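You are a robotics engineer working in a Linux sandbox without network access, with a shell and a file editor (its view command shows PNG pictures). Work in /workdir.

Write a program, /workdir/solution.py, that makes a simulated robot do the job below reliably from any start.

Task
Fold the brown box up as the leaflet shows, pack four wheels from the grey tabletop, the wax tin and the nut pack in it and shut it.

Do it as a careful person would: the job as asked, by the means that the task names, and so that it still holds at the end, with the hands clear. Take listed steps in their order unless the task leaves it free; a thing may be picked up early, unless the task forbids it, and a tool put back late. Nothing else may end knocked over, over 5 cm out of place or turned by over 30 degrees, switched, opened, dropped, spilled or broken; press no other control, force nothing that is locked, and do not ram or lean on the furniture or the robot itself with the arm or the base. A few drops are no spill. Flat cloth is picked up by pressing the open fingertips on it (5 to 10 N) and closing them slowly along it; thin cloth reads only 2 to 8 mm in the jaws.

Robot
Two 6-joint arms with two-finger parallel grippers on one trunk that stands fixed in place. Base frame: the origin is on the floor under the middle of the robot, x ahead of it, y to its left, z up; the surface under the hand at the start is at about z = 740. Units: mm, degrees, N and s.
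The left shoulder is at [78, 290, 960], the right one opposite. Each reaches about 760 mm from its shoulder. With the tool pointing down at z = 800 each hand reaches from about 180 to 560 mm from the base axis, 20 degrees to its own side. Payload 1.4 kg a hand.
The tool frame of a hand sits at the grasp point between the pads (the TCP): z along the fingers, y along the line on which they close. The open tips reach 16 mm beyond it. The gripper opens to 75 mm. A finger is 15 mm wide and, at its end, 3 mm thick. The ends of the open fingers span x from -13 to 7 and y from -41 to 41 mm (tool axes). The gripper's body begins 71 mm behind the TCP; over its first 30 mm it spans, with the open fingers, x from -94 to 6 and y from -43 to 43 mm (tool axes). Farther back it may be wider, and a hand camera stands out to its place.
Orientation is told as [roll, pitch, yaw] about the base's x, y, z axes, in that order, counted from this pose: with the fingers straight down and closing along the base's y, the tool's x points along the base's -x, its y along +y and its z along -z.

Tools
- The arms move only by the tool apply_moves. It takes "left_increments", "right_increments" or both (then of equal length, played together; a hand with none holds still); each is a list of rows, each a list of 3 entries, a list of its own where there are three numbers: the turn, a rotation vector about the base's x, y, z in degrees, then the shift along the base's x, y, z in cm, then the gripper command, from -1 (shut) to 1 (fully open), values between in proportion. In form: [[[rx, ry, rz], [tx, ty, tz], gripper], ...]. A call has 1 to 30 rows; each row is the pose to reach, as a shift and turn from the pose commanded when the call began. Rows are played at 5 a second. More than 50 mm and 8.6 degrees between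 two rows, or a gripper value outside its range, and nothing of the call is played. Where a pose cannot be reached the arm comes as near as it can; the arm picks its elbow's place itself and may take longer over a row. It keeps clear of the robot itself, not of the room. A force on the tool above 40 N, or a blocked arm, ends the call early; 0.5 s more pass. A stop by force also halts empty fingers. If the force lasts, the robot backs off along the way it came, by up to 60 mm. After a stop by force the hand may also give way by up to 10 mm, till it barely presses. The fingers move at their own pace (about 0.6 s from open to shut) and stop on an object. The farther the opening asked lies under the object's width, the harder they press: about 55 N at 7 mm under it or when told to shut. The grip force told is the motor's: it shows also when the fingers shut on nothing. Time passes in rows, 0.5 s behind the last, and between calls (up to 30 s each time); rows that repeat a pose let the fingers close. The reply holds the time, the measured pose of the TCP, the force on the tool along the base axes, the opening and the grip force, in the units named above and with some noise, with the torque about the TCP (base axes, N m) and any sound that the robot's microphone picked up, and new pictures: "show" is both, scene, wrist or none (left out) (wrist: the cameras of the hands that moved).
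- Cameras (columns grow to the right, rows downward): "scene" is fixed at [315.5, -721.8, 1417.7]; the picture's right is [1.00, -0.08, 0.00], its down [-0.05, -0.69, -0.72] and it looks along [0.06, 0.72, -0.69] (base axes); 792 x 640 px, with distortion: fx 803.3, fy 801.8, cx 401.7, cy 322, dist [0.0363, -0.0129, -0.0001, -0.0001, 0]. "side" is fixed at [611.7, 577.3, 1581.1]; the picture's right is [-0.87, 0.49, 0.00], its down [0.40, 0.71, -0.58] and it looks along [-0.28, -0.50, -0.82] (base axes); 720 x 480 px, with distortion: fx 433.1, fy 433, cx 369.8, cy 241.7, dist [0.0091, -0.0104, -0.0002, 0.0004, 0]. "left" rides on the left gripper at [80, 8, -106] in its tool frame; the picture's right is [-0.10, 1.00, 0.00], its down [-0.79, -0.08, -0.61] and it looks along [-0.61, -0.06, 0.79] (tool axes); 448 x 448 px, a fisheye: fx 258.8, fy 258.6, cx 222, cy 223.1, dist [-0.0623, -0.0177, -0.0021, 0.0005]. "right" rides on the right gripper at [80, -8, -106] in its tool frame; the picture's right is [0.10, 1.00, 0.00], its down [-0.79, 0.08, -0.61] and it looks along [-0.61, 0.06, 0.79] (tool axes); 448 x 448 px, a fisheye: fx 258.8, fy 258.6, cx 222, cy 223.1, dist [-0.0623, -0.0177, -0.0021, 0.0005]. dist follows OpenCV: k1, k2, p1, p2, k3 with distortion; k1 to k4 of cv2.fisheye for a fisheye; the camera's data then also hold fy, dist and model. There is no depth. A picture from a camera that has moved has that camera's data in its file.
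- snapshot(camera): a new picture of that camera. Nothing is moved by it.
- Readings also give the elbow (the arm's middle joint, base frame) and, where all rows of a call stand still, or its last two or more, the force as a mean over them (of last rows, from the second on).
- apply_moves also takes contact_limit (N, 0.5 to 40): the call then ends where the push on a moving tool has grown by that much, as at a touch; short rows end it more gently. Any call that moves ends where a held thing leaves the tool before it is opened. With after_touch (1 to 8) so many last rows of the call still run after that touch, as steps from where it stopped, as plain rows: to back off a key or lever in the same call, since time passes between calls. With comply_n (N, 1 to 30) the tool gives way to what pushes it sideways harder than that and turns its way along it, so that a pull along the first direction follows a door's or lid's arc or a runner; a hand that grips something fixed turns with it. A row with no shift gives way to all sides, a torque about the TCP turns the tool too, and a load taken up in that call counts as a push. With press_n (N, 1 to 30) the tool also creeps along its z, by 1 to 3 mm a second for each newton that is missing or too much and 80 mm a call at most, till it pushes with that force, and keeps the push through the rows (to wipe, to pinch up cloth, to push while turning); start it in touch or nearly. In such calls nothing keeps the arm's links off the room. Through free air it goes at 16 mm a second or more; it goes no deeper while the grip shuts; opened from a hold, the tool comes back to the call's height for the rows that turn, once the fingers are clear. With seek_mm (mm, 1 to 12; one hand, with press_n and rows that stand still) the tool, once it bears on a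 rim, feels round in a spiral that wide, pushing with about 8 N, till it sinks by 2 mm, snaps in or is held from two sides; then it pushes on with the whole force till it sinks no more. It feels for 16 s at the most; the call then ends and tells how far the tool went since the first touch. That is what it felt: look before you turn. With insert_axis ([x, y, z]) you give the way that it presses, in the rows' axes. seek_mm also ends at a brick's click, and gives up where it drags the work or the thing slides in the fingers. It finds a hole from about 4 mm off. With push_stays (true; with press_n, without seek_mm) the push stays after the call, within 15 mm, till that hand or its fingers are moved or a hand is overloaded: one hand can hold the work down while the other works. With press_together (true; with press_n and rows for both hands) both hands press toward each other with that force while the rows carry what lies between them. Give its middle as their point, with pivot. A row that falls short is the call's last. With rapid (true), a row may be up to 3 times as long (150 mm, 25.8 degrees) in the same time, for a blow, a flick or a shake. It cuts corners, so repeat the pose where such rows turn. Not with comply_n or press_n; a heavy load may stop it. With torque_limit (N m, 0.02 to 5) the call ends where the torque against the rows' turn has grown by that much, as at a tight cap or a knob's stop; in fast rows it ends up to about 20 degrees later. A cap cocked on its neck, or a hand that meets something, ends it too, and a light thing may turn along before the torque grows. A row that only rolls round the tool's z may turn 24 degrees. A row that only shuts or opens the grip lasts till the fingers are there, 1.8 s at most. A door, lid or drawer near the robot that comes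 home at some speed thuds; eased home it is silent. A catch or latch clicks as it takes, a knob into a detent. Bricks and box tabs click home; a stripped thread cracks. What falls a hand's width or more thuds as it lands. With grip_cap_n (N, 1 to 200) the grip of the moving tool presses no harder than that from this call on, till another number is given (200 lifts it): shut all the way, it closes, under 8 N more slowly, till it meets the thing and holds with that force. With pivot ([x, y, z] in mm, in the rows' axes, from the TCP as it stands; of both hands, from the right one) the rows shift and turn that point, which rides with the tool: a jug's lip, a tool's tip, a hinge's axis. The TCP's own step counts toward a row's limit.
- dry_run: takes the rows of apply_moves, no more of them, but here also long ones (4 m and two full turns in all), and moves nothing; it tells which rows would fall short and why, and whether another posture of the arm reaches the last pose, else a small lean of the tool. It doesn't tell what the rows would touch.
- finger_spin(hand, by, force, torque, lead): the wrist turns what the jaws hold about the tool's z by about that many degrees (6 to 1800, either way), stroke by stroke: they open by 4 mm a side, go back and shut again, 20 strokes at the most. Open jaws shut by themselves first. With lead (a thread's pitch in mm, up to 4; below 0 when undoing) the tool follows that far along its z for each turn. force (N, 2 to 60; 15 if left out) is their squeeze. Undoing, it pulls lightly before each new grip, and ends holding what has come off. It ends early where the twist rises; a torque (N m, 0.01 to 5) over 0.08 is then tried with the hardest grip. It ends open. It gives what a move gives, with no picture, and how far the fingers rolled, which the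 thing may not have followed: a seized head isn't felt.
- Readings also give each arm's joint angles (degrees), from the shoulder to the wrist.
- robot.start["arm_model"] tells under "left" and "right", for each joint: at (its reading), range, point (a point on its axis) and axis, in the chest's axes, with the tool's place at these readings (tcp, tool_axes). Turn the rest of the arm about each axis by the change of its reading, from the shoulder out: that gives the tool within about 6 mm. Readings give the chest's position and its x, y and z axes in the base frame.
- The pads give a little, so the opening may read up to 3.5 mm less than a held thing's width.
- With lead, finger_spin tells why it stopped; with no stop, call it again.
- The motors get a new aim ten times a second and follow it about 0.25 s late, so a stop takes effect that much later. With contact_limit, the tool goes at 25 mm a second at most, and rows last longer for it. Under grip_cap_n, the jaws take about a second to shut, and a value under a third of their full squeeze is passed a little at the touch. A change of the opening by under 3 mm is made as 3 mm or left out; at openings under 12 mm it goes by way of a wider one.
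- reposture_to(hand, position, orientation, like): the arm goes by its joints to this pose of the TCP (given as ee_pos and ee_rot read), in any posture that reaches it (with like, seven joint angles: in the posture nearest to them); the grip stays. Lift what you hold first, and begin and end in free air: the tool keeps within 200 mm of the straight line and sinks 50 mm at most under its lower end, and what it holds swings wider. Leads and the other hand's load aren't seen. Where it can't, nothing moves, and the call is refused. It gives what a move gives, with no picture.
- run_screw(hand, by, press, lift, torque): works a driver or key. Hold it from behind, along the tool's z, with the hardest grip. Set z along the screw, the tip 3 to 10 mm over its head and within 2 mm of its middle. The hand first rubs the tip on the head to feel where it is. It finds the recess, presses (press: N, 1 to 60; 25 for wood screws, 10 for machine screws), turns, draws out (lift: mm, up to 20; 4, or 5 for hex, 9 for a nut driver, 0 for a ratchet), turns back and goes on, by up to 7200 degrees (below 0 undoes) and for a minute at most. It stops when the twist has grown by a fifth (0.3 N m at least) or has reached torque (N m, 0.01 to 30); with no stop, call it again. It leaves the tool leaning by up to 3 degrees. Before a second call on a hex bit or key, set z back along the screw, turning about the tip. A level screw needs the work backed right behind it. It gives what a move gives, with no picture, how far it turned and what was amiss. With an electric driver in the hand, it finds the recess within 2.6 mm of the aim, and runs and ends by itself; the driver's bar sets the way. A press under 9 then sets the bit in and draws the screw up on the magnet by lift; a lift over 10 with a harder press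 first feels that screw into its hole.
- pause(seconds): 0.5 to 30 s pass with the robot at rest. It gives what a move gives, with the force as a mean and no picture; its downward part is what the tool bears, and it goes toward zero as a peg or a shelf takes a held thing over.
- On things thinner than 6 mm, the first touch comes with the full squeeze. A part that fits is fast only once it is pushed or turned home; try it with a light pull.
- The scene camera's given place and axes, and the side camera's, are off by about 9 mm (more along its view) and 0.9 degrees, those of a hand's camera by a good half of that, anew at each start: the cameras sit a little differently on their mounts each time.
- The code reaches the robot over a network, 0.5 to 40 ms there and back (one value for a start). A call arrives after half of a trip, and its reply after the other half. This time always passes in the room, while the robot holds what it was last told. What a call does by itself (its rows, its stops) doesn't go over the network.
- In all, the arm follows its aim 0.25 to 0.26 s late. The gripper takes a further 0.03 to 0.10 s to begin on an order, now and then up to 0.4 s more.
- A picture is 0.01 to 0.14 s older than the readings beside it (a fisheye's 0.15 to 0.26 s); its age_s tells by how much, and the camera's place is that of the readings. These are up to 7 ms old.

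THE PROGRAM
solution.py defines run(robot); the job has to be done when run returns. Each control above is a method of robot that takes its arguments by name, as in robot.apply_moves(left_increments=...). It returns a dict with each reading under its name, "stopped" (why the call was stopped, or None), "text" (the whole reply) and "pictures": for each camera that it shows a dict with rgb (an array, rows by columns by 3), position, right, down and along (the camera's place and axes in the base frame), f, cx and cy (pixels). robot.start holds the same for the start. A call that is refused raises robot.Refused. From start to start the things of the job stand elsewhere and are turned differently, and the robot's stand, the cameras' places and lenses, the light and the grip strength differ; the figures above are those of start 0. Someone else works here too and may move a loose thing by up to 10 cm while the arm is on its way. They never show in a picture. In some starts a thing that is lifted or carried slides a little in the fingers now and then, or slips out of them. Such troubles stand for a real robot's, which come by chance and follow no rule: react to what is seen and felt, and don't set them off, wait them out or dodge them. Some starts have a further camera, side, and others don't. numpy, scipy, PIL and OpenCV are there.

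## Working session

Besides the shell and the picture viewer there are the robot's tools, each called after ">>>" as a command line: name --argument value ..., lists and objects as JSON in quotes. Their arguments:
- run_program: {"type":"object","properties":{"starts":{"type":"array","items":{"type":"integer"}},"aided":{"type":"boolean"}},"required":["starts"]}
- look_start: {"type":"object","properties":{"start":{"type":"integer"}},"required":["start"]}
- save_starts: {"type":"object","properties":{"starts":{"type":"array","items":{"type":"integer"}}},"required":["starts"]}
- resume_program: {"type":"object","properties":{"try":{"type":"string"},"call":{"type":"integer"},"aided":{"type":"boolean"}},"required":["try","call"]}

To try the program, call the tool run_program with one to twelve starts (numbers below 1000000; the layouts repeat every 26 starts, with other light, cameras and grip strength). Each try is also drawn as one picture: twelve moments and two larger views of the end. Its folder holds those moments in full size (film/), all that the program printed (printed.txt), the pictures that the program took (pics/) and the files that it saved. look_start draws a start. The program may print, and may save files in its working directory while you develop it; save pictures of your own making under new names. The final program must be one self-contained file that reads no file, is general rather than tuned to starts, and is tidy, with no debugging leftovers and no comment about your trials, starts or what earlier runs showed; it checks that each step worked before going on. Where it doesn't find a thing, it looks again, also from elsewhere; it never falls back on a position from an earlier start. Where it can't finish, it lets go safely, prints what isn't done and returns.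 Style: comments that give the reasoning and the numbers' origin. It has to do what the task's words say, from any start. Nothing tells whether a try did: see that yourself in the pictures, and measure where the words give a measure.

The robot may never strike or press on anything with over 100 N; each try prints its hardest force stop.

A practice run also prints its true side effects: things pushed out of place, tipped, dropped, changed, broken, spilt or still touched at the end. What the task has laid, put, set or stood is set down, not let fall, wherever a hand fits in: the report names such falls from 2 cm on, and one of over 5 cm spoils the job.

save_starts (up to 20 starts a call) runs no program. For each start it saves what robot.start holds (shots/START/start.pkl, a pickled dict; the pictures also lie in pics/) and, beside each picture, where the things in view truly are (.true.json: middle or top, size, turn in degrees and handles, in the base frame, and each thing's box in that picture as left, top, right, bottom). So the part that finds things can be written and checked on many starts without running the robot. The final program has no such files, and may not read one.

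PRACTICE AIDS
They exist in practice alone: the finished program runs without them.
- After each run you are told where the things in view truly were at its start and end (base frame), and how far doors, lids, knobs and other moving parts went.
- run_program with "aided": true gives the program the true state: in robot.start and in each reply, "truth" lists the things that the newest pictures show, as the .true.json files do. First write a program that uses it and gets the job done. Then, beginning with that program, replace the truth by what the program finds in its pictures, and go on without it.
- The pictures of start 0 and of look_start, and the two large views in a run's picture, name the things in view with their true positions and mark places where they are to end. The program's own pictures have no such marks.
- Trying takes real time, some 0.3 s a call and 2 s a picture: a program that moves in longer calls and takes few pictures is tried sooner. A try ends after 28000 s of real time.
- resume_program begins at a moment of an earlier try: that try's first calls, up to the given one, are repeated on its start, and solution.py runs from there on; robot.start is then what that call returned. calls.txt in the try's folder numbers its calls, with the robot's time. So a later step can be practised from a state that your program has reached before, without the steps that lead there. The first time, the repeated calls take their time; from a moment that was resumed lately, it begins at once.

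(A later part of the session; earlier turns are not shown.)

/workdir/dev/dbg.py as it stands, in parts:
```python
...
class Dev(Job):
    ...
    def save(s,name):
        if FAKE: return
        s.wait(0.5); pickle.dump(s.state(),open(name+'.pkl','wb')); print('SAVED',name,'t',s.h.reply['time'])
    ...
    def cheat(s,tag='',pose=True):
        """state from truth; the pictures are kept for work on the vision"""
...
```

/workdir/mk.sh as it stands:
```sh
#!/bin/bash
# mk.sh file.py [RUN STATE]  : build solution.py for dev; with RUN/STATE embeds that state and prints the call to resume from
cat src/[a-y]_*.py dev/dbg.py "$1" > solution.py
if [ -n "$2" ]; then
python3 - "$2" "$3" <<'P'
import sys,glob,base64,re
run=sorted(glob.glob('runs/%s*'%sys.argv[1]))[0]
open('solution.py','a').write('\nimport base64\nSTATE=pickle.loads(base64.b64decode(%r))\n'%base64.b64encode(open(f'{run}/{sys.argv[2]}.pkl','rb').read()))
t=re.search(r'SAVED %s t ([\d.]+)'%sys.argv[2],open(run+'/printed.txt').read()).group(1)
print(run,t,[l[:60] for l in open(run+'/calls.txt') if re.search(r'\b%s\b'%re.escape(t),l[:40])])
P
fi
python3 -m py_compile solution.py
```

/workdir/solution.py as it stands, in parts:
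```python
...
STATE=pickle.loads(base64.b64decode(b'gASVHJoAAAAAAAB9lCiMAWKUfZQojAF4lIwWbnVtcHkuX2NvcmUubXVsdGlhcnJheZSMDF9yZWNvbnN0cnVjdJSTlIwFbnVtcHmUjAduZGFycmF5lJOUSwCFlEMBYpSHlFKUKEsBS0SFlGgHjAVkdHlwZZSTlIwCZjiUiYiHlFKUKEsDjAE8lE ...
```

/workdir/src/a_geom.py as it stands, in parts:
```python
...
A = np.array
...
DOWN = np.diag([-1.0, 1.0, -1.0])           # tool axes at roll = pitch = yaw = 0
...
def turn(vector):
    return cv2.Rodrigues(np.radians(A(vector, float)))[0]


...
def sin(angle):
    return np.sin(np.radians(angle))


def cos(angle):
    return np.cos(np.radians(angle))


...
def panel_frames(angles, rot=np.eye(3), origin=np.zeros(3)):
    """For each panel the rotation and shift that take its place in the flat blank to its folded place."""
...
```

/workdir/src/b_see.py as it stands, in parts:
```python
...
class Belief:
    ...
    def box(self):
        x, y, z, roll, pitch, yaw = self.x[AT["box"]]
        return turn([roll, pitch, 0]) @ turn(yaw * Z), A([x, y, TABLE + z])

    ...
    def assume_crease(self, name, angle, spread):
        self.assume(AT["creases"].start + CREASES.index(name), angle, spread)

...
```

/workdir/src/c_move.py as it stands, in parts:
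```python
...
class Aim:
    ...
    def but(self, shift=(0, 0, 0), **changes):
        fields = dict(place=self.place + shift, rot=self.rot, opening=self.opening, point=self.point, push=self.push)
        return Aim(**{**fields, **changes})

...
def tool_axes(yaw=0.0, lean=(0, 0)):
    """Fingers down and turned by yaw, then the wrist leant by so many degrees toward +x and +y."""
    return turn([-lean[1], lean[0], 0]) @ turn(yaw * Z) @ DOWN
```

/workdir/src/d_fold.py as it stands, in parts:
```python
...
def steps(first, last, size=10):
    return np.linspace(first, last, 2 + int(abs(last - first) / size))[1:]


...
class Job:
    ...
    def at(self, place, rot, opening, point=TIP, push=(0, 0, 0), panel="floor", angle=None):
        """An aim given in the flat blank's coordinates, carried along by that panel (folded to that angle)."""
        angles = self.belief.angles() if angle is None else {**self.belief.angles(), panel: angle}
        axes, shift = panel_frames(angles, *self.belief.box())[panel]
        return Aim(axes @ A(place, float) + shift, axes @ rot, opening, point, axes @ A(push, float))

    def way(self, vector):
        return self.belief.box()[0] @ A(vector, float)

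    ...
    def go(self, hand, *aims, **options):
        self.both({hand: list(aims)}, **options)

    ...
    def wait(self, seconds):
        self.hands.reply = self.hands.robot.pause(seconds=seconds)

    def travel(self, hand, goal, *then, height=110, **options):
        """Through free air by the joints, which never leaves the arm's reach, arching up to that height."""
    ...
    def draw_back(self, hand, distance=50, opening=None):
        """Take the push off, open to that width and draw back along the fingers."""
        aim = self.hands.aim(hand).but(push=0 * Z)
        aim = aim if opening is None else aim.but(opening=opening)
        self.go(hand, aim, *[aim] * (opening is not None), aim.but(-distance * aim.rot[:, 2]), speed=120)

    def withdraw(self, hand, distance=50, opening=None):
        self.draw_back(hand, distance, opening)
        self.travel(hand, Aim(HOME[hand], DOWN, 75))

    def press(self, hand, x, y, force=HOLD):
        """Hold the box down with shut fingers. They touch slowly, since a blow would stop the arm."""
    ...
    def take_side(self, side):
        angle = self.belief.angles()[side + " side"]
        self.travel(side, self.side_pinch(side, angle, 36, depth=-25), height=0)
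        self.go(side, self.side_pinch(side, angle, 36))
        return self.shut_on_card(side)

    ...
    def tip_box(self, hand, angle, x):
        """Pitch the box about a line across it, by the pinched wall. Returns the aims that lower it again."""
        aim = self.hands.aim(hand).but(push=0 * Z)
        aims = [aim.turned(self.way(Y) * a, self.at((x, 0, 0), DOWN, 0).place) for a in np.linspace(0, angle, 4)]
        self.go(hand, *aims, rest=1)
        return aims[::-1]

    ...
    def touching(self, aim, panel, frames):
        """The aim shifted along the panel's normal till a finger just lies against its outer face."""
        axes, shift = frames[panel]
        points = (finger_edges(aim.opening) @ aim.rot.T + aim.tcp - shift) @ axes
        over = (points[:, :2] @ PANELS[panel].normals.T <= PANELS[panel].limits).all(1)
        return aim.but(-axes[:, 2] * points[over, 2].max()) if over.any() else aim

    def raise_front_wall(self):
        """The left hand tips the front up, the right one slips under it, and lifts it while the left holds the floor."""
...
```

```bash
cd /workdir; cat src/b_see.py; cat dev/fake.py dev/mont.py; ls runs | tail -8; ls runs/035_start24 runs/035_start24/film; ls start0/pics
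```

```text
# ---------------------------------------------------------------- pictures

FINGERTIP = A([6.7, 1.4, 15.7])     # a finger's corner on the camera's side, in tool axes; y from its pad
CARD_WARMTH = 0.46                  # log(red / blue) of the card, more than the grey table's in every light


def project(picture, points):
    """Pixels of points given in the camera's axes."""
    k, (x, y, z) = picture["dist"], np.moveaxis(points, -1, 0)
    if picture["model"] == "fisheye":
        r = np.hypot(x, y) + 1e-9
        angle = np.arctan2(r, z)
        t = np.minimum(angle ** 2, 2.0)
        scale = angle * (1 + t * (k[0] + t * (k[1] + t * (k[2] + t * k[3])))) / r
    else:
        z = np.maximum(z, 1)
        t = np.minimum((x ** 2 + y ** 2) / z ** 2, 2.0)
        scale = (1 + t * (k[0] + t * (k[1] + t * k[4]))) / z
    return np.stack([picture["f"] * x * scale + picture["cx"], picture["fy"] * y * scale + picture["cy"]], -1)


def given_pose(picture):
    u, _, v = np.linalg.svd(A([picture["right"], picture["down"], picture["along"]], float).T)
    return A(picture["position"], float), u @ v


def sample(image, pixels):
    return map_coordinates(image, [pixels[..., 1], pixels[..., 0]], order=1, mode="nearest")


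def hand_spheres(opening):
    """The hand as balls (x, y, z, radius in tool axes): fingers, body, camera boom, wrist."""
    balls = []
    for s in (1, -1):
        for z, back, thick in ((11, -9, 3.5), (2, -13, 4), (-8, -24, 5), (-20, -36, 7.5), (-34, -54, 10), (-52, -72, 13)):
            for x in np.linspace(7 - thick, back, 2 + int(-back / thick / 1.5)):
                balls.append([x, s * (opening / 2 + thick - 2), z, thick + 1])
    balls += [[x, y, -80, 20] for x in (-12, -44, -76) for y in (-32, 0, 32)]
    balls += [[-44, 0, z, 38] for z in (-110, -140, -170)]
    balls += [[x, 0, -118, 10] for x in (5, 25, 45, 65)] + [[88, 0, -114, 20]]
    return A(balls, float)


def arm_spheres(hand, q, opening):
    """The hand, the wrist motors and the two long links as balls in the base frame."""
    tcp, rot, points, axes = forward(hand, q)
    balls = hand_spheres(opening)
    balls[:, :3] = balls[:, :3] @ rot.T + tcp
    links = [[*(points[5] + axes[4] * SIGN[hand] * reach), 38] for reach in (30, 60)]
    for a, b, radius in ((1, 2, 50), (2, 3, 50), (3, 5, 45)):
        links += [[*p, radius] for p in np.linspace(points[a], points[b], 3 if a == 3 else 8)]
    return np.vstack([balls, links])


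def behind_balls(eye, points, balls, margin):
    """Which points the balls hide from the eye."""
    rays, offsets = unit(points - eye), balls[:, :3] - eye
    along = rays @ offsets.T
    near = rows_dot(offsets, offsets) - along ** 2 < (balls[:, 3] + margin) ** 2
    return (near & (along > 0) & (along < np.linalg.norm(points - eye, axis=1)[:, None])).any(1)


class View:
    """One picture, with the readings taken beside it and its colours balanced on the grey table."""

    def __init__(self, name, reply):
        self.name, self.picture = name, reply["pictures"][name]
        self.joints = {hand: read_joints(reply, hand) for hand in SIGN}
        self.opening = {hand: reply[hand + "_opening"] for hand in SIGN}
        self.eye, self.axes = given_pose(self.picture)
        self.rgb = cv2.GaussianBlur(self.picture["rgb"].astype(np.float32), (0, 0), 0.7)
        if name in SIGN:
            tcp, rot = read_pose(reply, name)
            exact = inverse(name, tcp, rot)         # finer than the joint readings' tenth of a degree
            if exact is not None and np.abs(exact - self.joints[name]).max() < 1:
                self.joints[name] = exact
            self.mount = (self.eye - tcp) @ rot, rot.T @ self.axes

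    def pixels(self, points):
        return project(self.picture, (points - self.eye) @ self.axes)

    def inside(self, points):
        """Which points fall well inside the picture (a fisheye's image circle ends at about 235 px)."""
        pixels, (height, width) = self.pixels(points), self.rgb.shape[:2]
        ok = (pixels > 4).all(-1) & (pixels < [width - 5, height - 5]).all(-1) & ((points - self.eye) @ self.axes[:, 2] > 5)
        if self.name in SIGN:
            ok &= np.linalg.norm(pixels - [self.picture["cx"], self.picture["cy"]], axis=-1) < 228
        return ok

    def colours(self, points):
        pixels = self.pixels(points)
        return np.stack([sample(self.rgb[..., i], pixels) for i in range(3)], -1)

    def table_colour(self):
        """The commonest nearly grey colour in front of the robot, or None if the table hardly shows."""
        grid = np.stack(np.meshgrid(np.arange(200, 640, 8), np.arange(-440, 300, 8), [TABLE]), -1).reshape(-1, 3)
        colours = self.colours(grid[self.inside(grid)]) + 1
        warmth, green = np.log(colours[:, 0] / colours[:, 2]), np.log(colours[:, 1] / colours[:, 2])
        grey = (warmth > -0.25) & (warmth < 0.33) & (np.abs(green - warmth / 2) < 0.12) & (colours.mean(1) > 75)
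        return np.median(colours[grey], 0) if grey.sum() > 150 else None

    def balance(self, table):
        self.rgb = self.rgb / table.astype(np.float32)      # the lit table is now (1, 1, 1)
        self.light = self.rgb.mean(2)
        self.warmth = np.log((self.rgb[..., 0] + 0.03) / (self.rgb[..., 2] + 0.03))
        self.brown = self.rgb[..., 0] - self.rgb[..., 2]


# ---------------------------------------------------------------- what is believed about the box and the robot

def state_layout():
    """Where each unknown sits in the state, and its standard deviation at the start."""
    spreads = {"box": [200, 200, 1.0, 0.1, 0.1, 40], "creases": [0.2] * len(CREASES),
               "scene": [6, 6, 9, 0.7, 0.7, 0.7], "side": [6, 6, 9, 0.7, 0.7, 0.7]}
    for hand in SIGN:
        spreads[hand + " offset"] = [0.8, 1.0, 1.0, 2.5, 2.5, 3.5]          # constant errors of the joint readings
        spreads[hand + " flex"] = [0.12, 0.18, 0.18, 0.3, 0.3, 0.3]         # their share that changes with posture
        spreads[hand] = [3.5, 3.5, 3.5, 0.5, 0.5, 0.5]                      # the camera on its mount
    ends = np.cumsum([len(spread) for spread in spreads.values()])
    slices = {name: slice(end - len(spread), end) for (name, spread), end in zip(spreads.items(), ends)}
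    return slices, np.concatenate(list(spreads.values()))


AT, FIRST_SPREAD = state_layout()


class Belief:
    """A Kalman filter over the box's pose, its crease angles, and the errors of arms and cameras.

    The hands are up to 6 degrees from where they are read, which is far too much for 3 mm card.
    Fitting the blank's outline in the hands' pictures measures those errors along with the box.
    """

    def __init__(self):
        self.x = np.zeros(len(FIRST_SPREAD))
        self.cov = np.diag(FIRST_SPREAD ** 2)
        self.table_colours, self.last_joints = {}, {}

    # ----- reading the state

    def box(self):
        x, y, z, roll, pitch, yaw = self.x[AT["box"]]
        return turn([roll, pitch, 0]) @ turn(yaw * Z), A([x, y, TABLE + z])

    def angles(self):
        return dict(zip(CREASES, self.x[AT["creases"]]))

    def frames(self):
        return panel_frames(self.angles(), *self.box())

    def joint_error(self, hand):
        return self.x[AT[hand + " offset"]] + self.x[AT[hand + " flex"]]

    def place_camera(self, view):
        """Set the view's eye and axes to where its camera is believed to be."""
        error = self.x[AT[view.name]]
        if view.name in SIGN:
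            tcp, rot, _, _ = forward(view.name, view.joints[view.name] + self.joint_error(view.name))
            eye, axes = tcp + rot @ view.mount[0], rot @ view.mount[1]
        else:
            eye, axes = given_pose(view.picture)
        view.eye, view.axes = eye + axes @ error[:3], axes @ turn(error[3:])

    def view(self, name, reply):
        view = View(name, reply)
        self.place_camera(view)
        table = view.table_colour()
        if table is not None:
            self.table_colours[name] = table
        view.balance(self.table_colours.get(name, np.full(3, 120.0)))
        return view

    def hidden(self, view, points):
        """Which points the arms hide."""
        hidden = np.zeros(len(points), bool)
        for hand in SIGN:
            balls = arm_spheres(hand, view.joints[hand] + self.joint_error(hand), view.opening[hand])
            if hand == view.name:
                hidden |= behind_balls(view.eye, points, balls[np.linalg.norm(balls[:, :3] - view.eye, axis=1) > 75], 3)
            else:
                hidden |= behind_balls(view.eye, points, balls, 10)
        return hidden

    # ----- changing the state

    def assume(self, index, value, spread):
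        """Forget what was known about one unknown."""
        self.x[index] = value
        self.cov[index, :] = self.cov[:, index] = 0
        self.cov[index, index] = spread ** 2

    def assume_crease(self, name, angle, spread):
        self.assume(AT["creases"].start + CREASES.index(name), angle, spread)

    def box_may_have_moved(self, distance, angle):
        for index, spread in ((0, distance), (1, distance), (5, angle)):
            self.cov[index, index] += spread ** 2

    def arm_has_moved(self, hand, joints):
        """The flex is forgotten over about 40 degrees of joint travel."""
        kept = np.exp(-np.linalg.norm(joints - self.last_joints.get(hand, joints)) / 40) * 0.97
        self.last_joints[hand] = joints
        part = AT[hand + " flex"]
        self.x[part] *= kept
        self.cov[part, :] *= kept
        self.cov[:, part] *= kept
        self.cov[part, part] += np.diag(FIRST_SPREAD[part] ** 2 * (1 - kept ** 2))

    def correct(self, slopes, misses, spread):
        """The plain Kalman step for measurements that miss their prediction by so much."""
        gain = self.cov @ slopes.T @ np.linalg.inv(slopes @ self.cov @ slopes.T + spread ** 2 * np.eye(len(misses)))
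        self.x += gain @ misses
        self.cov -= gain @ slopes @ self.cov

    # ----- measuring

    def camera_slopes(self, view, points, directions, with_arm=True):
        """How far each point's pixel moves along its direction with each error of the camera and its arm.

        Also returns how far it moves with the point itself."""
        pixels = view.pixels(points)
        pull = np.stack([rows_dot(view.pixels(points + 0.1 * axis) - pixels, directions) / 0.1 for axis in np.eye(3)], 1)
        slopes = np.zeros((len(points), len(self.x)))
        slopes[:, AT[view.name]] = -np.c_[pull @ view.axes, np.radians(np.cross(points - view.eye, pull) @ view.axes)]
        if view.name in SIGN and with_arm:
            _, _, pivots, axes = forward(view.name, view.joints[view.name] + self.joint_error(view.name))
            swing = -np.radians(rows_dot(np.cross(points[:, None] - pivots, pull[:, None]), axes))
            slopes[:, AT[view.name + " offset"]] = slopes[:, AT[view.name + " flex"]] = swing
        return slopes, pull

    def measure_fingertips(self, view):
        """Find the two dark fingertips against a bright ground: they fix the camera on its mount."""
        hand, step = view.name, 0.25
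        tcp, rot, _, _ = forward(hand, view.joints[hand] + self.joint_error(hand))
        across, along = np.meshgrid(np.arange(-12, 12, step), np.arange(14, -18, -step))
        tips, found = [], []
        for s in (1, -1):
            tip = (FINGERTIP + Y * view.opening[hand] / 2) * [1, s, 1]
            patch = (tip + across[..., None] * Y + along[..., None] * Z) @ rot.T + tcp
            light = sample(view.light, view.pixels(patch))
            ground, finger = np.median(light[:40]), np.percentile(light[-20:], 15)
            _, labels, boxes, _ = cv2.connectedComponentsWithStats((light < (ground + finger) / 2).astype(np.uint8))
            dark = labels == 1 + np.argmax(np.bincount(labels[-1], minlength=len(boxes) + 1)[1:])
            widths = dark.sum(1) * step
            top = np.argmax(widths >= 1.5)
            # A fingertip is about 5 mm wide 4 mm behind its end; anything else has dark ground behind it.
            if ground < 1.8 * finger or not 4 < top < len(widths) - 20 or not 2.5 < widths[top + 16] < 8:
                return False
            tips.append(rot @ tip + tcp)
            found.append(view.pixels(patch[top:top + 6][dark[top:top + 6]].mean(0) + 0.7 * rot[:, 2]))
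        points = np.repeat(tips, 2, 0)
        slopes, _ = self.camera_slopes(view, points, np.tile(np.eye(2), (2, 1)), with_arm=False)
        self.correct(slopes, (A(found) - view.pixels(A(tips))).ravel(), 0.7)
        self.place_camera(view)
        return True

    def outline(self, view, frames):
        """Samples of the box's outline against the table: panel numbers, points, normals in the picture."""
        panel = OUTLINE[:, 0].astype(int)
        rots, shifts = (A([frames[name][i] for name in NAMES])[panel] for i in (0, 1))
        upper = rows_dot(view.eye - shifts, rots[:, :, 2]) > CARD / 2       # the cut edge is dark: take the face's rim
        points = rows_dot(rots, np.c_[OUTLINE[:, 1:3], upper * CARD][:, None]) + shifts
        normals = rows_dot(rots[:, :, :2], OUTLINE[:, None, 3:5])
        tangents = np.cross(rots[:, :, 2], normals)
        outward = unit(np.cross(tangents, points - view.eye))
        facing = rows_dot(outward, normals)
        outward *= np.sign(facing)[:, None]
        keep = (np.abs(facing) > 0.15) & view.inside(points)
        keep &= first_hit(frames, view.eye, points - 1.5 * outward)[0] == panel
        keep &= first_hit(frames, view.eye, points + 4.5 * outward)[0] < 0
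        keep[keep] = ~self.hidden(view, points[keep])
        panel, points, tangents, outward = panel[keep], points[keep], tangents[keep], outward[keep]
        pixels = view.pixels(points)
        along, away = unit(view.pixels(points + tangents) - pixels), view.pixels(points + outward) - pixels
        return panel, points, unit(away - along * rows_dot(away, along)[:, None])

    def box_slopes(self, view, frames, panel, points, directions):
        slopes, pull = self.camera_slopes(view, points, directions)
        slopes[:, AT["box"]] = np.c_[pull, np.radians(np.cross(points - frames["floor"][1], pull))]
        pivots = A([frames[name][0] @ PANELS[name].pivot + frames[name][1] for name in CREASES])
        axes = A([frames[name][0] @ PANELS[name].axis for name in CREASES])
        swing = np.radians(rows_dot(np.cross(points[:, None] - pivots, pull[:, None]), axes))
        slopes[:, AT["creases"]] = swing * MOVED_BY[panel]
        return slopes

    @staticmethod
    def find_edges(view, pixels, normals, reach):
        """Along each normal, the place within reach where brown card gives way to grey table."""
        steps = np.arange(-reach.max() - 4, reach.max() + 4.1, 0.5)
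        track = pixels[:, None] + normals[:, None] * steps[:, None]
        brown, warmth, light = (sample(image, track) for image in (view.brown, view.warmth, view.light))
        drop = brown[:, 6:-10] - brown[:, 10:-6]
        beyond_is_table = (warmth[:, 16:] < CARD_WARMTH / 2) & (light[:, 16:] > 0.45)
        plausible = beyond_is_table & (warmth[:, 2:-14] > CARD_WARMTH / 2) & (np.abs(steps[8:-8]) <= reach[:, None])
        best = np.argmax(drop * plausible * (1 - 0.4 * np.abs(steps[8:-8]) / reach[:, None]), 1).clip(1, drop.shape[1] - 2)
        each = np.arange(len(pixels))
        before, peak, after = (drop[each, best + k] for k in (-1, 0, 1))
        between = np.clip((after - before) / (2 * np.maximum(2 * peak - before - after, 1e-6)), -1, 1)
        return steps[8:-8][best] + 0.5 * between, plausible[each, best] & (peak > 0.05)

    def fit(self, views):
        """Fit the outline to these views, coarse to fine. Returns the share of it that was found in each."""
        prior, prior_weight, cov = self.x.copy(), np.linalg.inv(self.cov), self.cov
        for blur in (12, 8, 5, 3, 2, 1.2, 1, 1):
            frames, weight, pull, shares = self.frames(), prior_weight.copy(), prior_weight @ (prior - self.x), []
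            for view in views:
                self.place_camera(view)
                panel, points, normals = self.outline(view, frames)
                if len(points) < 8:
                    shares.append(0.0)
                    continue
                slopes = self.box_slopes(view, frames, panel, points, normals)
                spread = np.sqrt(rows_dot(slopes @ cov, slopes))
                misses, found = self.find_edges(view, view.pixels(points), normals, np.clip(3 * spread + blur, 2.5, 36))
                # Neighbouring samples err alike, so each counts as if it were good to 1.5 px only.
                trust = found / (1.5 * blur) ** 2 / (1 + misses ** 2 / (blur ** 2 + spread ** 2))
                weight += slopes.T @ (slopes * trust[:, None])
                pull += slopes.T @ (misses * trust)
                shares.append(np.mean(found & (np.abs(misses) < 1.5)))
            cov = np.linalg.inv(weight)
            self.x = self.x + cov @ pull
        self.cov = (cov + cov.T) / 2
        for view in views:
            self.place_camera(view)
        return shares


MAP_STEP = 4.0      # mm a pixel in the map of the table on which the blank is first sought


def find_blank(belief, views):
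    """Slide and turn the flat blank's shape over a map of brown and grey. Returns x, y, yaw and the match (0 to 1)."""
    grid = np.stack(np.meshgrid(np.arange(-160, 1000, MAP_STEP), np.arange(-720, 640, MAP_STEP), [TABLE], indexing="ij"), -1)[:, :, 0]
    points, votes, seen = grid.reshape(-1, 3), 0.0, 0.0
    for view in views:
        visible = view.inside(points) & (points[:, 0] > 150) & (points[:, 0] < 820)
        visible[visible] = ~belief.hidden(view, points[visible])
        pixels = view.pixels(points)
        visible &= sample(view.light, pixels) > 0.5
        trust = 0.3 if view.name in SIGN else 1.0       # a hand's camera may be 30 mm off until it is measured
        votes = votes + trust * visible * np.clip(sample(view.warmth, pixels) / CARD_WARMTH * 4 - 2, -1, 1)
        seen = seen + trust * visible
    brown = (votes / np.maximum(seen, 0.3)).reshape(grid.shape[:2]).astype(np.float32)
    best, half = (-np.inf,), 96
    for yaw in np.arange(-60, 61, 2.0):
        shape = np.zeros((2 * half + 1, 2 * half + 1), np.uint8)
        for panel in PANELS.values():
            corners = panel.corners @ turn(yaw * Z)[:2, :2].T / MAP_STEP + half
            cv2.fillConvexPoly(shape, np.round(corners[:, ::-1]).astype(np.int32), 1)
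        band = np.ones((17, 17), np.uint8)
        rim = 2.0 * shape - cv2.dilate(shape, band) - 0.7 * cv2.erode(shape, band)
        match = cv2.matchTemplate(brown, rim.astype(np.float32), cv2.TM_CCORR) / np.abs(rim).sum()
        i, j = np.unravel_index(match.argmax(), match.shape)
        best = max(best, (match[i, j], *grid[i + half, j + half, :2], yaw))
    return (*best[1:], best[0])
# kinematic stand-in: python3 dev/fake.py [-v]  (runs solution.py with its STATE; reports tight clearances)
import sys,types,os
sol=types.ModuleType('s'); exec(compile(open('solution.py').read(),'solution.py','exec'),sol.__dict__)
globals().update({k:v for k,v in sol.__dict__.items() if not k.startswith('__')}); sol.FAKE=True
from scipy.spatial.transform import Rotation as Ro
from scipy.spatial.distance import cdist
class Fake:
    def __init__(s):
        s.c={h:sol.STATE[h][0] for h in SIGN}; s.w={h:sol.STATE[h][3]['opening'] for h in SIGN}; s.t=0; s.m={}; s.start=s.reply()
    def reply(s):
        r={'time':s.t,'stopped':None,'text':'','pictures':{}}
        for h,(p,R) in s.c.items():
            q=inverse(h,p,R)
            r.update({h+'_ee_pos':p,h+'_ee_rot':Ro.from_matrix(R@DOWN.T).as_euler('xyz',degrees=True),h+'_opening':max(s.w[h],2),h+'_ft_force':[0,0,0],h+'_joint angles':np.insert(q if q is not None else np.zeros(6),2,0)})
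        return r
    def pause(s,seconds): s.t+=seconds; return s.reply()
    def apply_moves(s,show=None,**kw):
        c0=dict(s.c); inc={h:kw[h+'_increments'] for h in SIGN if h+'_increments' in kw}
        for k in range(len(next(iter(inc.values())))):
            for h,rows in inc.items():
                r,t,g=rows[k]; s.c[h]=(c0[h][0]+10*A(t),turn(r)@c0[h][1]); s.w[h]=(g+1)*37.5
            s.t+=.2; B={}
            for h in SIGN:
                q=inverse(h,*s.c[h])
                if q is None: s.m['reach']=-99; continue
                B[h]=arm_spheres(h,q,s.w[h])
                if h in inc:
                    b=B[h]; n=len(hand_spheres(0))+5
                    s.low('joint',min((q-JOINT_RANGE[:,0]).min(),(JOINT_RANGE[:,1]-q).min())); s.low('elbow',q[2]-20)
                    s.low('body',(np.hypot(np.maximum(b[:n,0]-163,0),np.maximum(b[:n,2]-850,0))-b[:n,3]).min())
                    s.low('table',(b[b[:,3]>12,2]-b[b[:,3]>12,3]).min()-740)
                    s.low('easel',(np.hypot(np.maximum(520+.3*(b[:,2]-740)-b[:,0],0),np.maximum(80-b[:,1],0))-b[:,3]).min())
            if len(B)==2: s.low('hands',(cdist(B['left'][:,:3],B['right'][:,:3])-B['left'][:,3:]-B['right'][:,3]).min())
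        s.t+=.5; return s.reply()
    def low(s,k,v): s.m[k]=min(s.m.get(k,1e9),v)
    def report(s,d,paths):
        f=sys._getframe(2)
        while f.f_code.co_name in('go','roll','shut_on_card','travel','draw_back'): f=f.f_back
        lim=dict(joint=5,elbow=14,body=10,table=8,easel=10,hands=18,reach=0)
        bad={k:round(v) for k,v in s.m.items() if v<lim[k] or '-v' in sys.argv}
        if bad: print('%s:%d'%(f.f_code.co_name,f.f_lineno),list(paths),bad)
        s.m={}
r=Fake(); sol.run(r); print('fake done, t=%.0f'%r.t)
import sys,glob,os
from PIL import Image, ImageDraw
# mont.py run cols scale item[:crop] ...
run=sorted(glob.glob('runs/%s*'%sys.argv[1]))[-1]; cols=int(sys.argv[2]); w=int(sys.argv[3])
ims=[]
crop=None
for it in sys.argv[4:]:
    if it.startswith('c='):
        crop=tuple(map(int,it[2:].split(','))) if len(it)>2 else None; continue
    fs=sorted(glob.glob(run+'/pics/'+it+'.png') or glob.glob(run+'/'+it+'.png'))
    for f in fs:
        im=Image.open(f).convert('RGB')
        if crop: im=im.crop(crop)
        im=im.resize((w,int(im.height*w/im.width)),Image.LANCZOS)
        ImageDraw.Draw(im).text((3,3),os.path.basename(f)[:-4],fill=(255,255,0)); ims.append(im)
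h=max(i.height for i in ims); rows=(len(ims)+cols-1)//cols
W=Image.new('RGB',(cols*w,rows*h))
for i,im in enumerate(ims): W.paste(im,(i%cols*w,i//cols*h))
W.save('dev/v.png'); print(W.size)
028_start24
029_start24
030_start24
031_start24
032_start24
033_start24
034_start24
035_start24
runs/035_start24:
calls.txt
ears.pkl
film
film.png
pics
printed.txt
see_ears.pkl
solution.py

runs/035_start24/film:
00_163s.png
01_181s.png
02_203s.png
03_214s.png
04_219s.png
05_222s.png
06_223s.png
07_228s.png
08_230s.png
09_235s.png
10_238s.png
11_240s.png
000_left.json
000_left.png
000_right.json
000_right.png
000_scene.json
000_scene.png
000_side.json
000_side.png
```

View /workdir/start0/pics/000_scene.png

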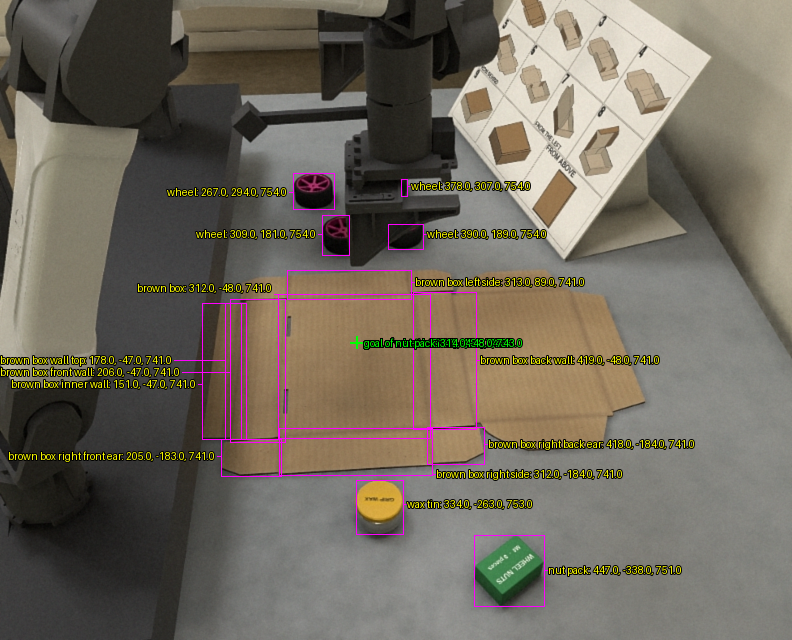

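View /workdir/runs/035_start24/film.png

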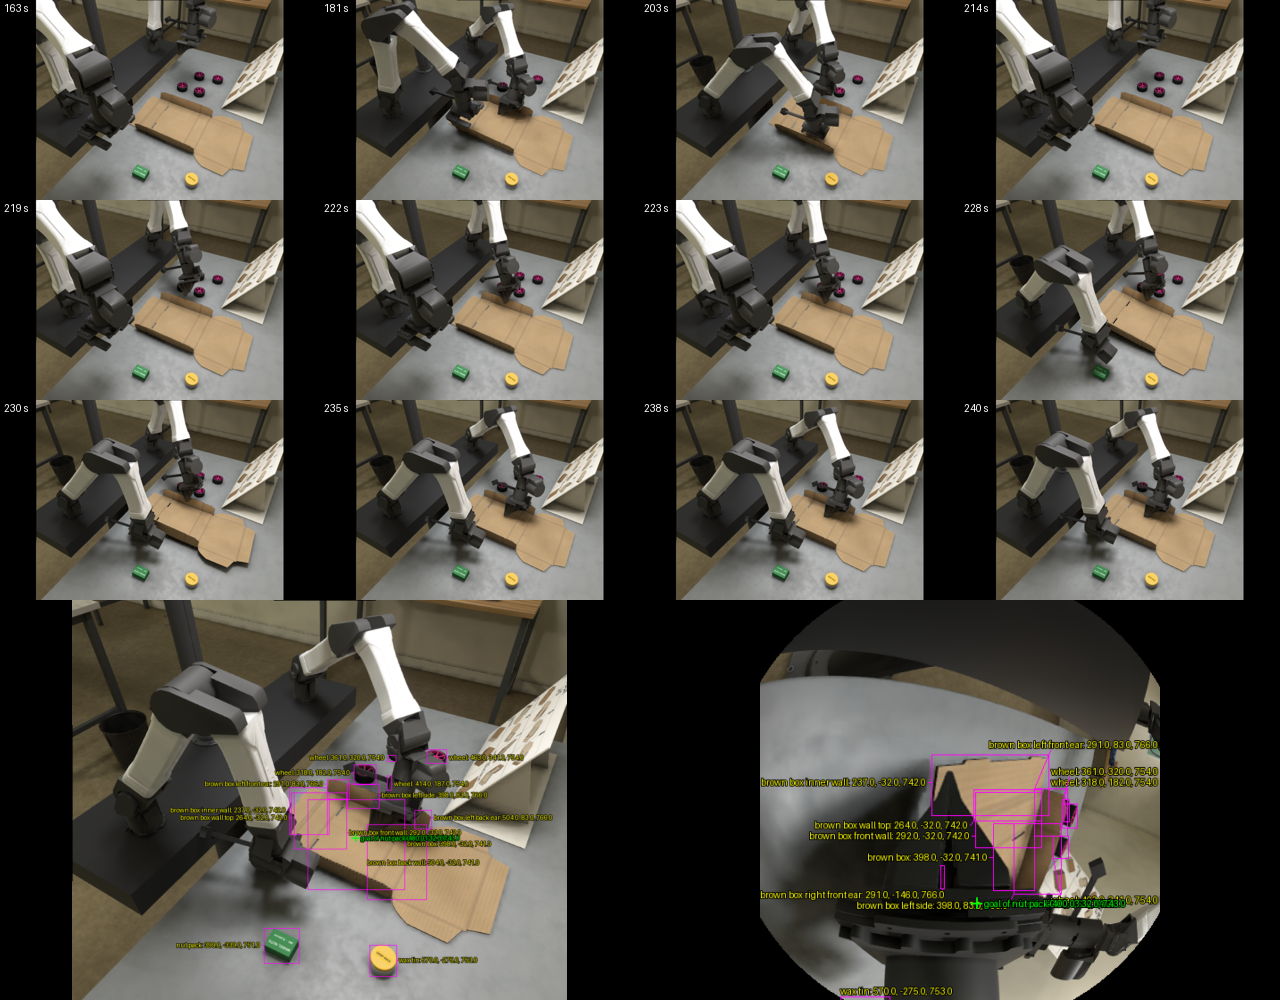

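```bash
cd /workdir; cat runs/035_start24/printed.txt; diff runs/033_start24/solution.py runs/035_start24/solution.py | cut -c1-220 | head -80
```

```text
== ears box=[396. -56. 741.   1.   0.] sL=79.0 sR=80.0
   fit [0.8 0.9 0.8] [394.8 -55.5  -1.    0.4]
SAVED ears t 215.8
take_side:848 l -0,127,75 d -2,1,-1 F -1,1,1 w36 box=396,-56,741,1,0 sL=79 
take_side:849 l -0,117,26 d -2,1,-2 F -1,1,2 w36 box=396,-56,741,1,0 sL=79 
take_side:850 l -0,117,26 d -1,-1,-1 F -1,-0,2 w2 box=396,-51,742,1,0 sL=78 
take_side:850 l -1,116,25 d -0,-0,-0 F 0,1,4 w2 box=396,-51,742,1,0 sL=78 
tip_box:870 l 5,116,48 d 1,0,-2 F -3,-0,0 w2 box=399,-53,763,1,8 sL=79 B=2 
raise_fro:921 r -160,-135,12 d -3,-0,1 F -0,-0,2 w0 box=399,-53,762,1,8 sL=79 sR=80 
raise_fro:922 r -160,-80,9 d -2,-5,-0 F 1,-4,-1 w0 box=400,-39,760,1,8 sL=81 sR=97 
raise_fro:923 l 0,116,33 d 1,10,-3 F 4,-0,-1 w2 box=400,-38,756,2,6 sL=86 sR=90 
raise_fro:924 l -21,125,77 d 1,0,-0 F 5,-2,-0 w36 box=398,-33,742,0,0 sL=82 sR=87 
press:788 l 40,50,15 d 0,1,1 F -4,1,2 w0 box=398,-32,742,0,0 sL=82 sR=86 
press:789 l 40,50,-1 d -1,0,7 F 0,0,4 w0 box=398,-32,741,0,0 sL=82 sR=86 
press:790 l 40,50,2 d -1,3,1 F -3,0,14 w0 box=398,-32,741,0,0 sL=82 sR=86 
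raise_fro:931 r -175,-91,32 d 0,0,0 F 1,-1,-2 w0 box=398,-32,741,0,0 feR=2 sL=82  right hand out of reach, approached as far as the arm can: row 5 (row 5: the arm would meet the robot's body; short by 13.0 mm and 0.0 degrees)
Traceback (most recent call last):
  File "solution.py", line 1019, in run
    d.raise_front_wall(); d.cheat('front'); d.save('front')
    ~~~~~~~~~~~~~~~~~~^^
  File "solution.py", line 931, in raise_front_wall
    self.go("right", *[under(angle, low.rot) for angle in steps(25, 90)])
    ~~~~~~~^^^^^^^^^^^^^^^^^^^^^^^^^^^^^^^^^^^^^^^^^^^^^^^^^^^^^^^^^^^^^^
  File "solution.py", line 751, in go
    self.both({hand: list(aims)}, **options)
    ~~~~~~~~~^^^^^^^^^^^^^^^^^^^^^^^^^^^^^^^
  File "solution.py", line 987, in both
    if not ok: raise Unfinished('stop')
               ^^^^^^^^^^^^^^^^^^^^^^^^
<run_path>.Unfinished: stop
711c711,719
< def easy_axes(hand, place, yaw=0.0):
---
> def finger_edges(opening):
>     """Points along the four long edges of both fingers, in tool axes."""
>     behind = np.arange(0, 66, 1.5)
>     thick = np.interp(behind, [0, 25, 65], [3, 6.5, 23])
>     return np.vstack([np.c_[x + 0 * behind, s * (opening / 2 + y * thick), TIP[2] - behind]
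>                       for x in (6.7, -13 - behind) for y in (0, 1) for s in (1, -1)])
> 
> 
> def easy_axes(hand, place, yaw=0.0, outward=0.0):
715c723
<         rot = tool_axes(yaw, lean * inward)
---
>         rot = tool_axes(yaw, lean * inward + [0, SIGN[hand] * outward])
778c786
<         spot = spot.but(rot=easy_axes(hand, spot.place))
---
>         spot = spot.but(rot=easy_axes(hand, spot.place, outward=22))
882c890
<         rot = self.side_pinch(side, None, 0, tilt=10 if end == "back" else 5).rot
---
>         rot = self.side_pinch(side, None, 0, tilt=10 if end == "back" else 0).rot
885,887c893,898
<             # A finger touches the ear's upper edge 15 mm behind its end, with its straight or its sloping side.
<             point = (6.7 if end == "back" else -28, -s * (opening / 2 + 2), 0.7)
<             return self.at((ahead * (78.5 + 40), s * 159, -2 - gap), DOWN, opening, point, panel=name, angle=angle).but(rot=rot)
---
>             # The finger meets the ear's upper edge 16 mm behind its end, with its straight or its sloping side.
>             point = (6.7 if end == "back" else -29, -s * (opening / 2 + 2), 0)
>             return self.at((ahead * (78.5 + 46), s * 156, -2 - gap), DOWN, opening, point, panel=name, angle=angle).but(rot=rot)
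> 
>         def closing(angle):
>             return against(angle, min(70, 6 + 46 * sin(angle) + (176 - angle)))
891,892c902,903
<         self.go(side, *[against(a, 70) for a in steps(start, 130)], *[against(a, 6 + 40 * sin(a) + (162 - a)) for a in steps(130, 162)], speed=80, rest=8)
<         self.go(side, *[against(a, min(70, 6 + 40 * sin(a) + (162 - a))) for a in steps(162, 80)], speed=120)
---
>         self.go(side, *[against(a, 70) for a in steps(start, 130)], *map(closing, steps(130, 176)), speed=80, rest=6)
>         self.go(side, *map(closing, steps(176, 80)), speed=120)
895a907,946
>     # ----- the front wall
> 
>     def touching(self, aim, panel, frames):
>         """The aim shifted along the panel's normal till a finger just lies against its outer face."""
>         axes, shift = frames[panel]
>         points = (finger_edges(aim.opening) @ aim.rot.T + aim.tcp - shift) @ axes
>         over = (points[:, :2] @ PANELS[panel].normals.T <= PANELS[panel].limits).all(1)
>         return aim.but(-axes[:, 2] * points[over, 2].max()) if over.any() else aim
> 
>     def raise_front_wall(self):
>         """The left hand tips the front up, the right one slips under it, and lifts it while the left holds the floor."""
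>         self.take_side("left")
>         lower = self.tip_box("left", 9, 150)
>         low = self.at((-160, -80, 9), turn(45 * X) @ turn(20 * Y) @ DOWN, 0)
>         self.travel("right", low.but(self.way([0, -85, 40])), low.but(self.way([0, -55, 3])))
>         self.go("right", low, speed=100)
>         self.go("left", *lower[:-1])
>         self.draw_back("left", opening=36)
>         self.press("left", 40, 50)
> 
>         def under(angle, rot, y=-85):
>             aim = self.at((-166, y, 0), DOWN, 0, push=3 * Z, panel="front wall", angle=angle).but(rot=rot)
>             return self.touching(aim, "inner wall", panel_frames({"front wall": angle}, *self.belief.box()))
> 
>         self.go("right", *[under(angle, low.rot) for angle in steps(25, 90)])
>         upright = low.but(rot=self.way(tool_axes(90, (0, -8))))
>         self.go("right", *[under(90, low.toward(upright, share).rot, -85 + 15 * share) for share in np.linspace(0.1, 1, 10)], speed=80)
>         self.belief.assume_crease("front wall", 88, 3)
> 
>     def roll_front_wall(self):
>         rot = tool_axes(90, (0, -8))
> 
>         def finger(x, z, opening, push=(0, 0, 0)):
>             return self.at((x, -70, z), rot, opening, (0, -opening / 2 - 1.5, 15.7), push)
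> 
>         for g in range(0, 181, 15):
>             normal = A([cos(g), 0, -sin(g)])
>             x, _, z = A([-81.5 + 6.5 * min(1, g / 90), 0, 51.5]) + 36 * A([sin(g), 0, cos(g)]) - 3 * normal
```

```bash
cd /workdir; python3 -c "import mujoco" 2>&1 | tail -1; cat runs/033_start24/printed.txt | tail -20
python3 - <<'P'
import re
s=open('src/d_fold.py').read()
i=s.index('    def raise_front_wall'); 
s=s[:i]+'''    def raise_front_wall(self):
        """The left hand tips the front up, the right one slips under it, and lifts it while the left holds the floor."""
        self.take_side("left")
        lower = self.tip_box("left", 9, 150)
        low = self.at((-155, -80, 14), turn(45 * X) @ turn(10 * Y) @ turn(-35 * Z) @ DOWN, 0)
        self.travel("right", low.but(self.way([0, -85, 40])), low.but(self.way([0, -55, 3])))
        self.go("right", low, speed=100)
        self.go("left", *lower[:-1])
        self.draw_back("left", opening=36)
        self.press("left", 10, 30)

        def under(angle):
            aim = self.at((-155, -80, 0), DOWN, 0, push=4 * Z, panel="front wall", angle=angle).but(rot=low.rot)
            return self.touching(aim, "inner wall", panel_frames({"front wall": angle}, *self.belief.box()))

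        for a, b in ((25, 50), (50, 70), (70, 90), (90, 105)):
            self.go("right", *map(under, steps(a, b)))
        self.wait(8)
        self.go("right", *map(under, steps(105, 50)))
        self.withdraw("right")
        self.belief.assume_crease("front wall", 55, 6)

    def roll_front_wall(self):
        rot = tool_axes(90, (0, -8))

        def finger(x, z, opening, push=(0, 0, 0)):
            return self.at((x, -60, z), rot, opening, (0, -opening / 2 - 1.5, 15.7), push)

        self.travel("right", finger(-165, 130, 0), finger(-165, 75, 0), height=150)
        self.go("right", finger(-110, 85, 0))
        for g in range(0, 181, 15):
            normal = A([cos(g), 0, -sin(g)])
            x, _, z = A([-81.5 + 6.5 * min(1, g / 90), 0, 51.5]) + 36 * A([sin(g), 0, cos(g)]) - 3 * normal
            self.go("right", finger(x, z, np.clip(x + 90, 45 if g < 90 else 9, 60), (5 if g <= 120 else 0) * normal), speed=50)
'''
open('src/d_fold.py','w').write(s)
P
cat > dev/e6.py <<'P'
def run(robot):
    d=Dev(robot,STATE); d.trace=2
    d.raise_front_wall(); d.cheat('front'); d.save('front')
    d.roll_front_wall(); d.save('rolled')
P
./mk.sh dev/e6.py 033 ears; python3 dev/fake.py
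```

```text
withdraw:772 l 10,50,52 d -1,-2,-0 F 7,-4,-1 w0 box=396,-56,741,1,0 sL=82 feR=81 sR=82 
withdraw:773 l -102,277,221 d -1,-1,1 F 3,-1,0 w75 box=396,-56,741,1,0 feR=81 sR=82 
withdraw:772 r -89,-80,99 d 1,0,1 F 1,-1,-2 w70 box=396,-56,741,1,0 feR=81 sR=82 
withdraw:773 r -107,-323,221 d 0,-0,0 F 2,0,-1 w72 box=396,-56,741,1,0 sL=82 sR=82 feR=81 
== feright box=[396. -56. 741.   1.   0.] sL=82.0 sR=82.0 feR=81.0
   fit [0.8 1.  0.9] [395.  -55.9  -0.9   0.6]
press:780 r 10,-50,15 d -1,0,-1 F -1,-0,1 w0 box=396,-56,741,1,0 sR=82 feR=81 sL=82 
press:781 r 10,-50,-1 d -1,0,6 F 0,-1,5 w0 box=396,-56,741,1,0 sR=82 feR=81 sL=82 
press:782 r 10,-50,2 d -2,-0,2 F -1,-0,8 w0 box=396,-56,741,1,0 sR=82 feR=81 sL=82 
fold_ear:890 l -118,135,46 d -2,1,-2 F 1,0,2 w69 box=396,-56,741,1,0 sR=82 feR=81 sL=82 
fold_ear:891 l -42,104,51 d -5,-6,4 F -3,0,2 w18 box=396,-56,741,1,0 feL=140 sR=82 sL=83 feR=81 
fold_ear:892 l -89,81,55 d -0,1,0 F 2,-2,-0 w70 box=396,-56,741,1,0 feL=76 sR=82 feR=81 sL=82 
fold_ear:893 l -89,81,100 d 0,0,1 F 0,0,-2 w70 box=396,-56,741,1,0 sR=82 feL=76 feR=81 sL=82 
withdraw:772 r 10,-50,52 d -0,0,-0 F -1,-1,-3 w0 box=396,-56,741,1,0 sR=82 feL=76 feR=81 sL=82 
withdraw:773 r -109,-323,221 d -1,-1,1 F 2,0,-0 w75 box=396,-56,741,1,0 feL=76 sL=82 feR=81 
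withdraw:772 l -89,81,100 d 0,-0,1 F 1,1,-1 w70 box=396,-56,741,1,0 feL=76 sL=82 feR=81 
withdraw:773 l -102,277,221 d -1,0,1 F -0,-1,-1 w73 box=396,-56,741,1,0 feL=76 sL=82 feR=81 sR=82 
== feleft box=[396. -56. 741.   1.   0.] feL=76.0 sL=82.0 feR=81.0 sR=82.0
   fit [0.8 1.  0.9] [395.2 -55.7  -0.9   0.5]
SAVED ears t 219.6
runs/033_start24 219.6 ['123 219.6 s pause\n']
raise_front_wall:921 ['right'] {'table': 4}
raise_front_wall:922 ['right'] {'table': 7}
press:790 ['left'] {'table': -5}
raise_front_wall:932 ['right'] {'body': -3, 'table': -12}
fake done, t=56
```

```bash
cd /workdir; python3 - <<'P'
s=open('src/d_fold.py').read()
s=s.replace("low = self.at((-155, -80, 14), turn(45 * X) @ turn(10 * Y) @ turn(-35 * Z) @ DOWN, 0)","low = self.at((-150, -88, 16), turn(40 * X) @ turn(20 * Y) @ turn(-15 * Z) @ DOWN, 0)")
s=s.replace("aim = self.at((-155, -80, 0), DOWN, 0, push=4 * Z","aim = self.at((-150, -88, 0), DOWN, 0, push=4 * Z")
s=s.replace("for a, b in ((25, 50), (50, 70), (70, 90), (90, 105)):","for a, b in ((35, 50), (50, 70), (70, 90), (90, 105)):")
open('src/d_fold.py','w').write(s)
P
./mk.sh dev/e6.py 033 ears; python3 dev/fake.py -v
```

```text
runs/033_start24 219.6 ['123 219.6 s pause\n']
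take_side:848 ['left'] {'joint': 22, 'elbow': 88, 'body': 60, 'table': 110, 'easel': 131, 'hands': 349}
take_side:849 ['left'] {'joint': 53, 'elbow': 100, 'body': 60, 'table': 61, 'easel': 117, 'hands': 344}
take_side:850 ['left'] {'joint': 53, 'elbow': 102, 'body': 60, 'table': 63, 'easel': 117, 'hands': 344}
take_side:850 ['left'] {'joint': 52, 'elbow': 103, 'body': 60, 'table': 59, 'easel': 118, 'hands': 347}
tip_box:870 ['left'] {'joint': 52, 'elbow': 91, 'body': 60, 'table': 59, 'easel': 102, 'hands': 347}
raise_front_wall:921 ['right'] {'joint': 21, 'elbow': 89, 'body': 32, 'table': 12, 'easel': 339, 'hands': 243}
raise_front_wall:922 ['right'] {'joint': 48, 'elbow': 103, 'body': 33, 'table': 16, 'easel': 293, 'hands': 189}
raise_front_wall:923 ['left'] {'joint': 55, 'elbow': 91, 'body': 60, 'table': 77, 'easel': 102, 'hands': 183}
raise_front_wall:924 ['left'] {'joint': 53, 'elbow': 100, 'body': 60, 'table': 73, 'easel': 115, 'hands': 182}
press:788 ['left'] {'joint': 46, 'elbow': 61, 'body': 60, 'table': 50, 'easel': 66, 'hands': 125}
press:789 ['left'] {'joint': 57, 'elbow': 66, 'body': 60, 'table': 34, 'easel': 62, 'hands': 127}
press:790 ['left'] {'joint': 55, 'elbow': 67, 'body': 60, 'table': -5, 'easel': 62, 'hands': 130}
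raise_front_wall:932 ['right'] {'joint': 46, 'elbow': 106, 'body': 22, 'table': 16, 'easel': 293, 'hands': 144}
raise_front_wall:932 ['right'] {'joint': 38, 'elbow': 101, 'body': 17, 'table': 35, 'easel': 287, 'hands': 147}
raise_front_wall:932 ['right'] {'joint': 39, 'elbow': 108, 'body': 25, 'table': 44, 'easel': 306, 'hands': 157}
raise_front_wall:932 ['right'] {'joint': 43, 'elbow': 96, 'body': 60, 'table': 73, 'easel': 285, 'hands': 153}
raise_front_wall:934 ['right'] {'joint': 38, 'elbow': 100, 'body': 12, 'table': 25, 'easel': 290, 'hands': 146}
withdraw:780 ['right'] {'joint': 41, 'elbow': 101, 'body': 27, 'table': 18, 'easel': 303, 'hands': 149}
withdraw:781 ['right'] {'joint': 18, 'elbow': 86, 'body': 60, 'table': 84, 'easel': 328, 'hands': 196}
roll_front_wall:944 ['right'] {'joint': 20, 'elbow': 88, 'body': 45, 'table': 123, 'easel': 313, 'hands': 87}
roll_front_wall:945 ['right'] {'joint': 44, 'elbow': 103, 'body': 57, 'table': 128, 'easel': 269, 'hands': 71}
roll_front_wall:949 ['right'] {'joint': 53, 'elbow': 101, 'body': 60, 'table': 139, 'easel': 246, 'hands': 65}
roll_front_wall:949 ['right'] {'joint': 54, 'elbow': 99, 'body': 60, 'table': 139, 'easel': 238, 'hands': 60}
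roll_front_wall:949 ['right'] {'joint': 54, 'elbow': 98, 'body': 60, 'table': 134, 'easel': 231, 'hands': 57}
roll_front_wall:949 ['right'] {'joint': 54, 'elbow': 96, 'body': 60, 'table': 126, 'easel': 225, 'hands': 56}
roll_front_wall:949 ['right'] {'joint': 54, 'elbow': 96, 'body': 60, 'table': 117, 'easel': 222, 'hands': 55}
roll_front_wall:949 ['right'] {'joint': 54, 'elbow': 96, 'body': 60, 'table': 107, 'easel': 221, 'hands': 51}
roll_front_wall:949 ['right'] {'joint': 54, 'elbow': 98, 'body': 60, 'table': 93, 'easel': 222, 'hands': 51}
roll_front_wall:949 ['right'] {'joint': 54, 'elbow': 99, 'body': 60, 'table': 81, 'easel': 223, 'hands': 51}
roll_front_wall:949 ['right'] {'joint': 55, 'elbow': 100, 'body': 60, 'table': 71, 'easel': 225, 'hands': 52}
roll_front_wall:949 ['right'] {'joint': 55, 'elbow': 100, 'body': 60, 'table': 76, 'easel': 220, 'hands': 46}
roll_front_wall:949 ['right'] {'joint': 54, 'elbow': 101, 'body': 60, 'table': 70, 'easel': 221, 'hands': 47}
roll_front_wall:949 ['right'] {'joint': 53, 'elbow': 102, 'body': 60, 'table': 66, 'easel': 224, 'hands': 49}
roll_front_wall:949 ['right'] {'joint': 52, 'elbow': 103, 'body': 60, 'table': 69, 'easel': 229, 'hands': 51}
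fake done, t=58
```

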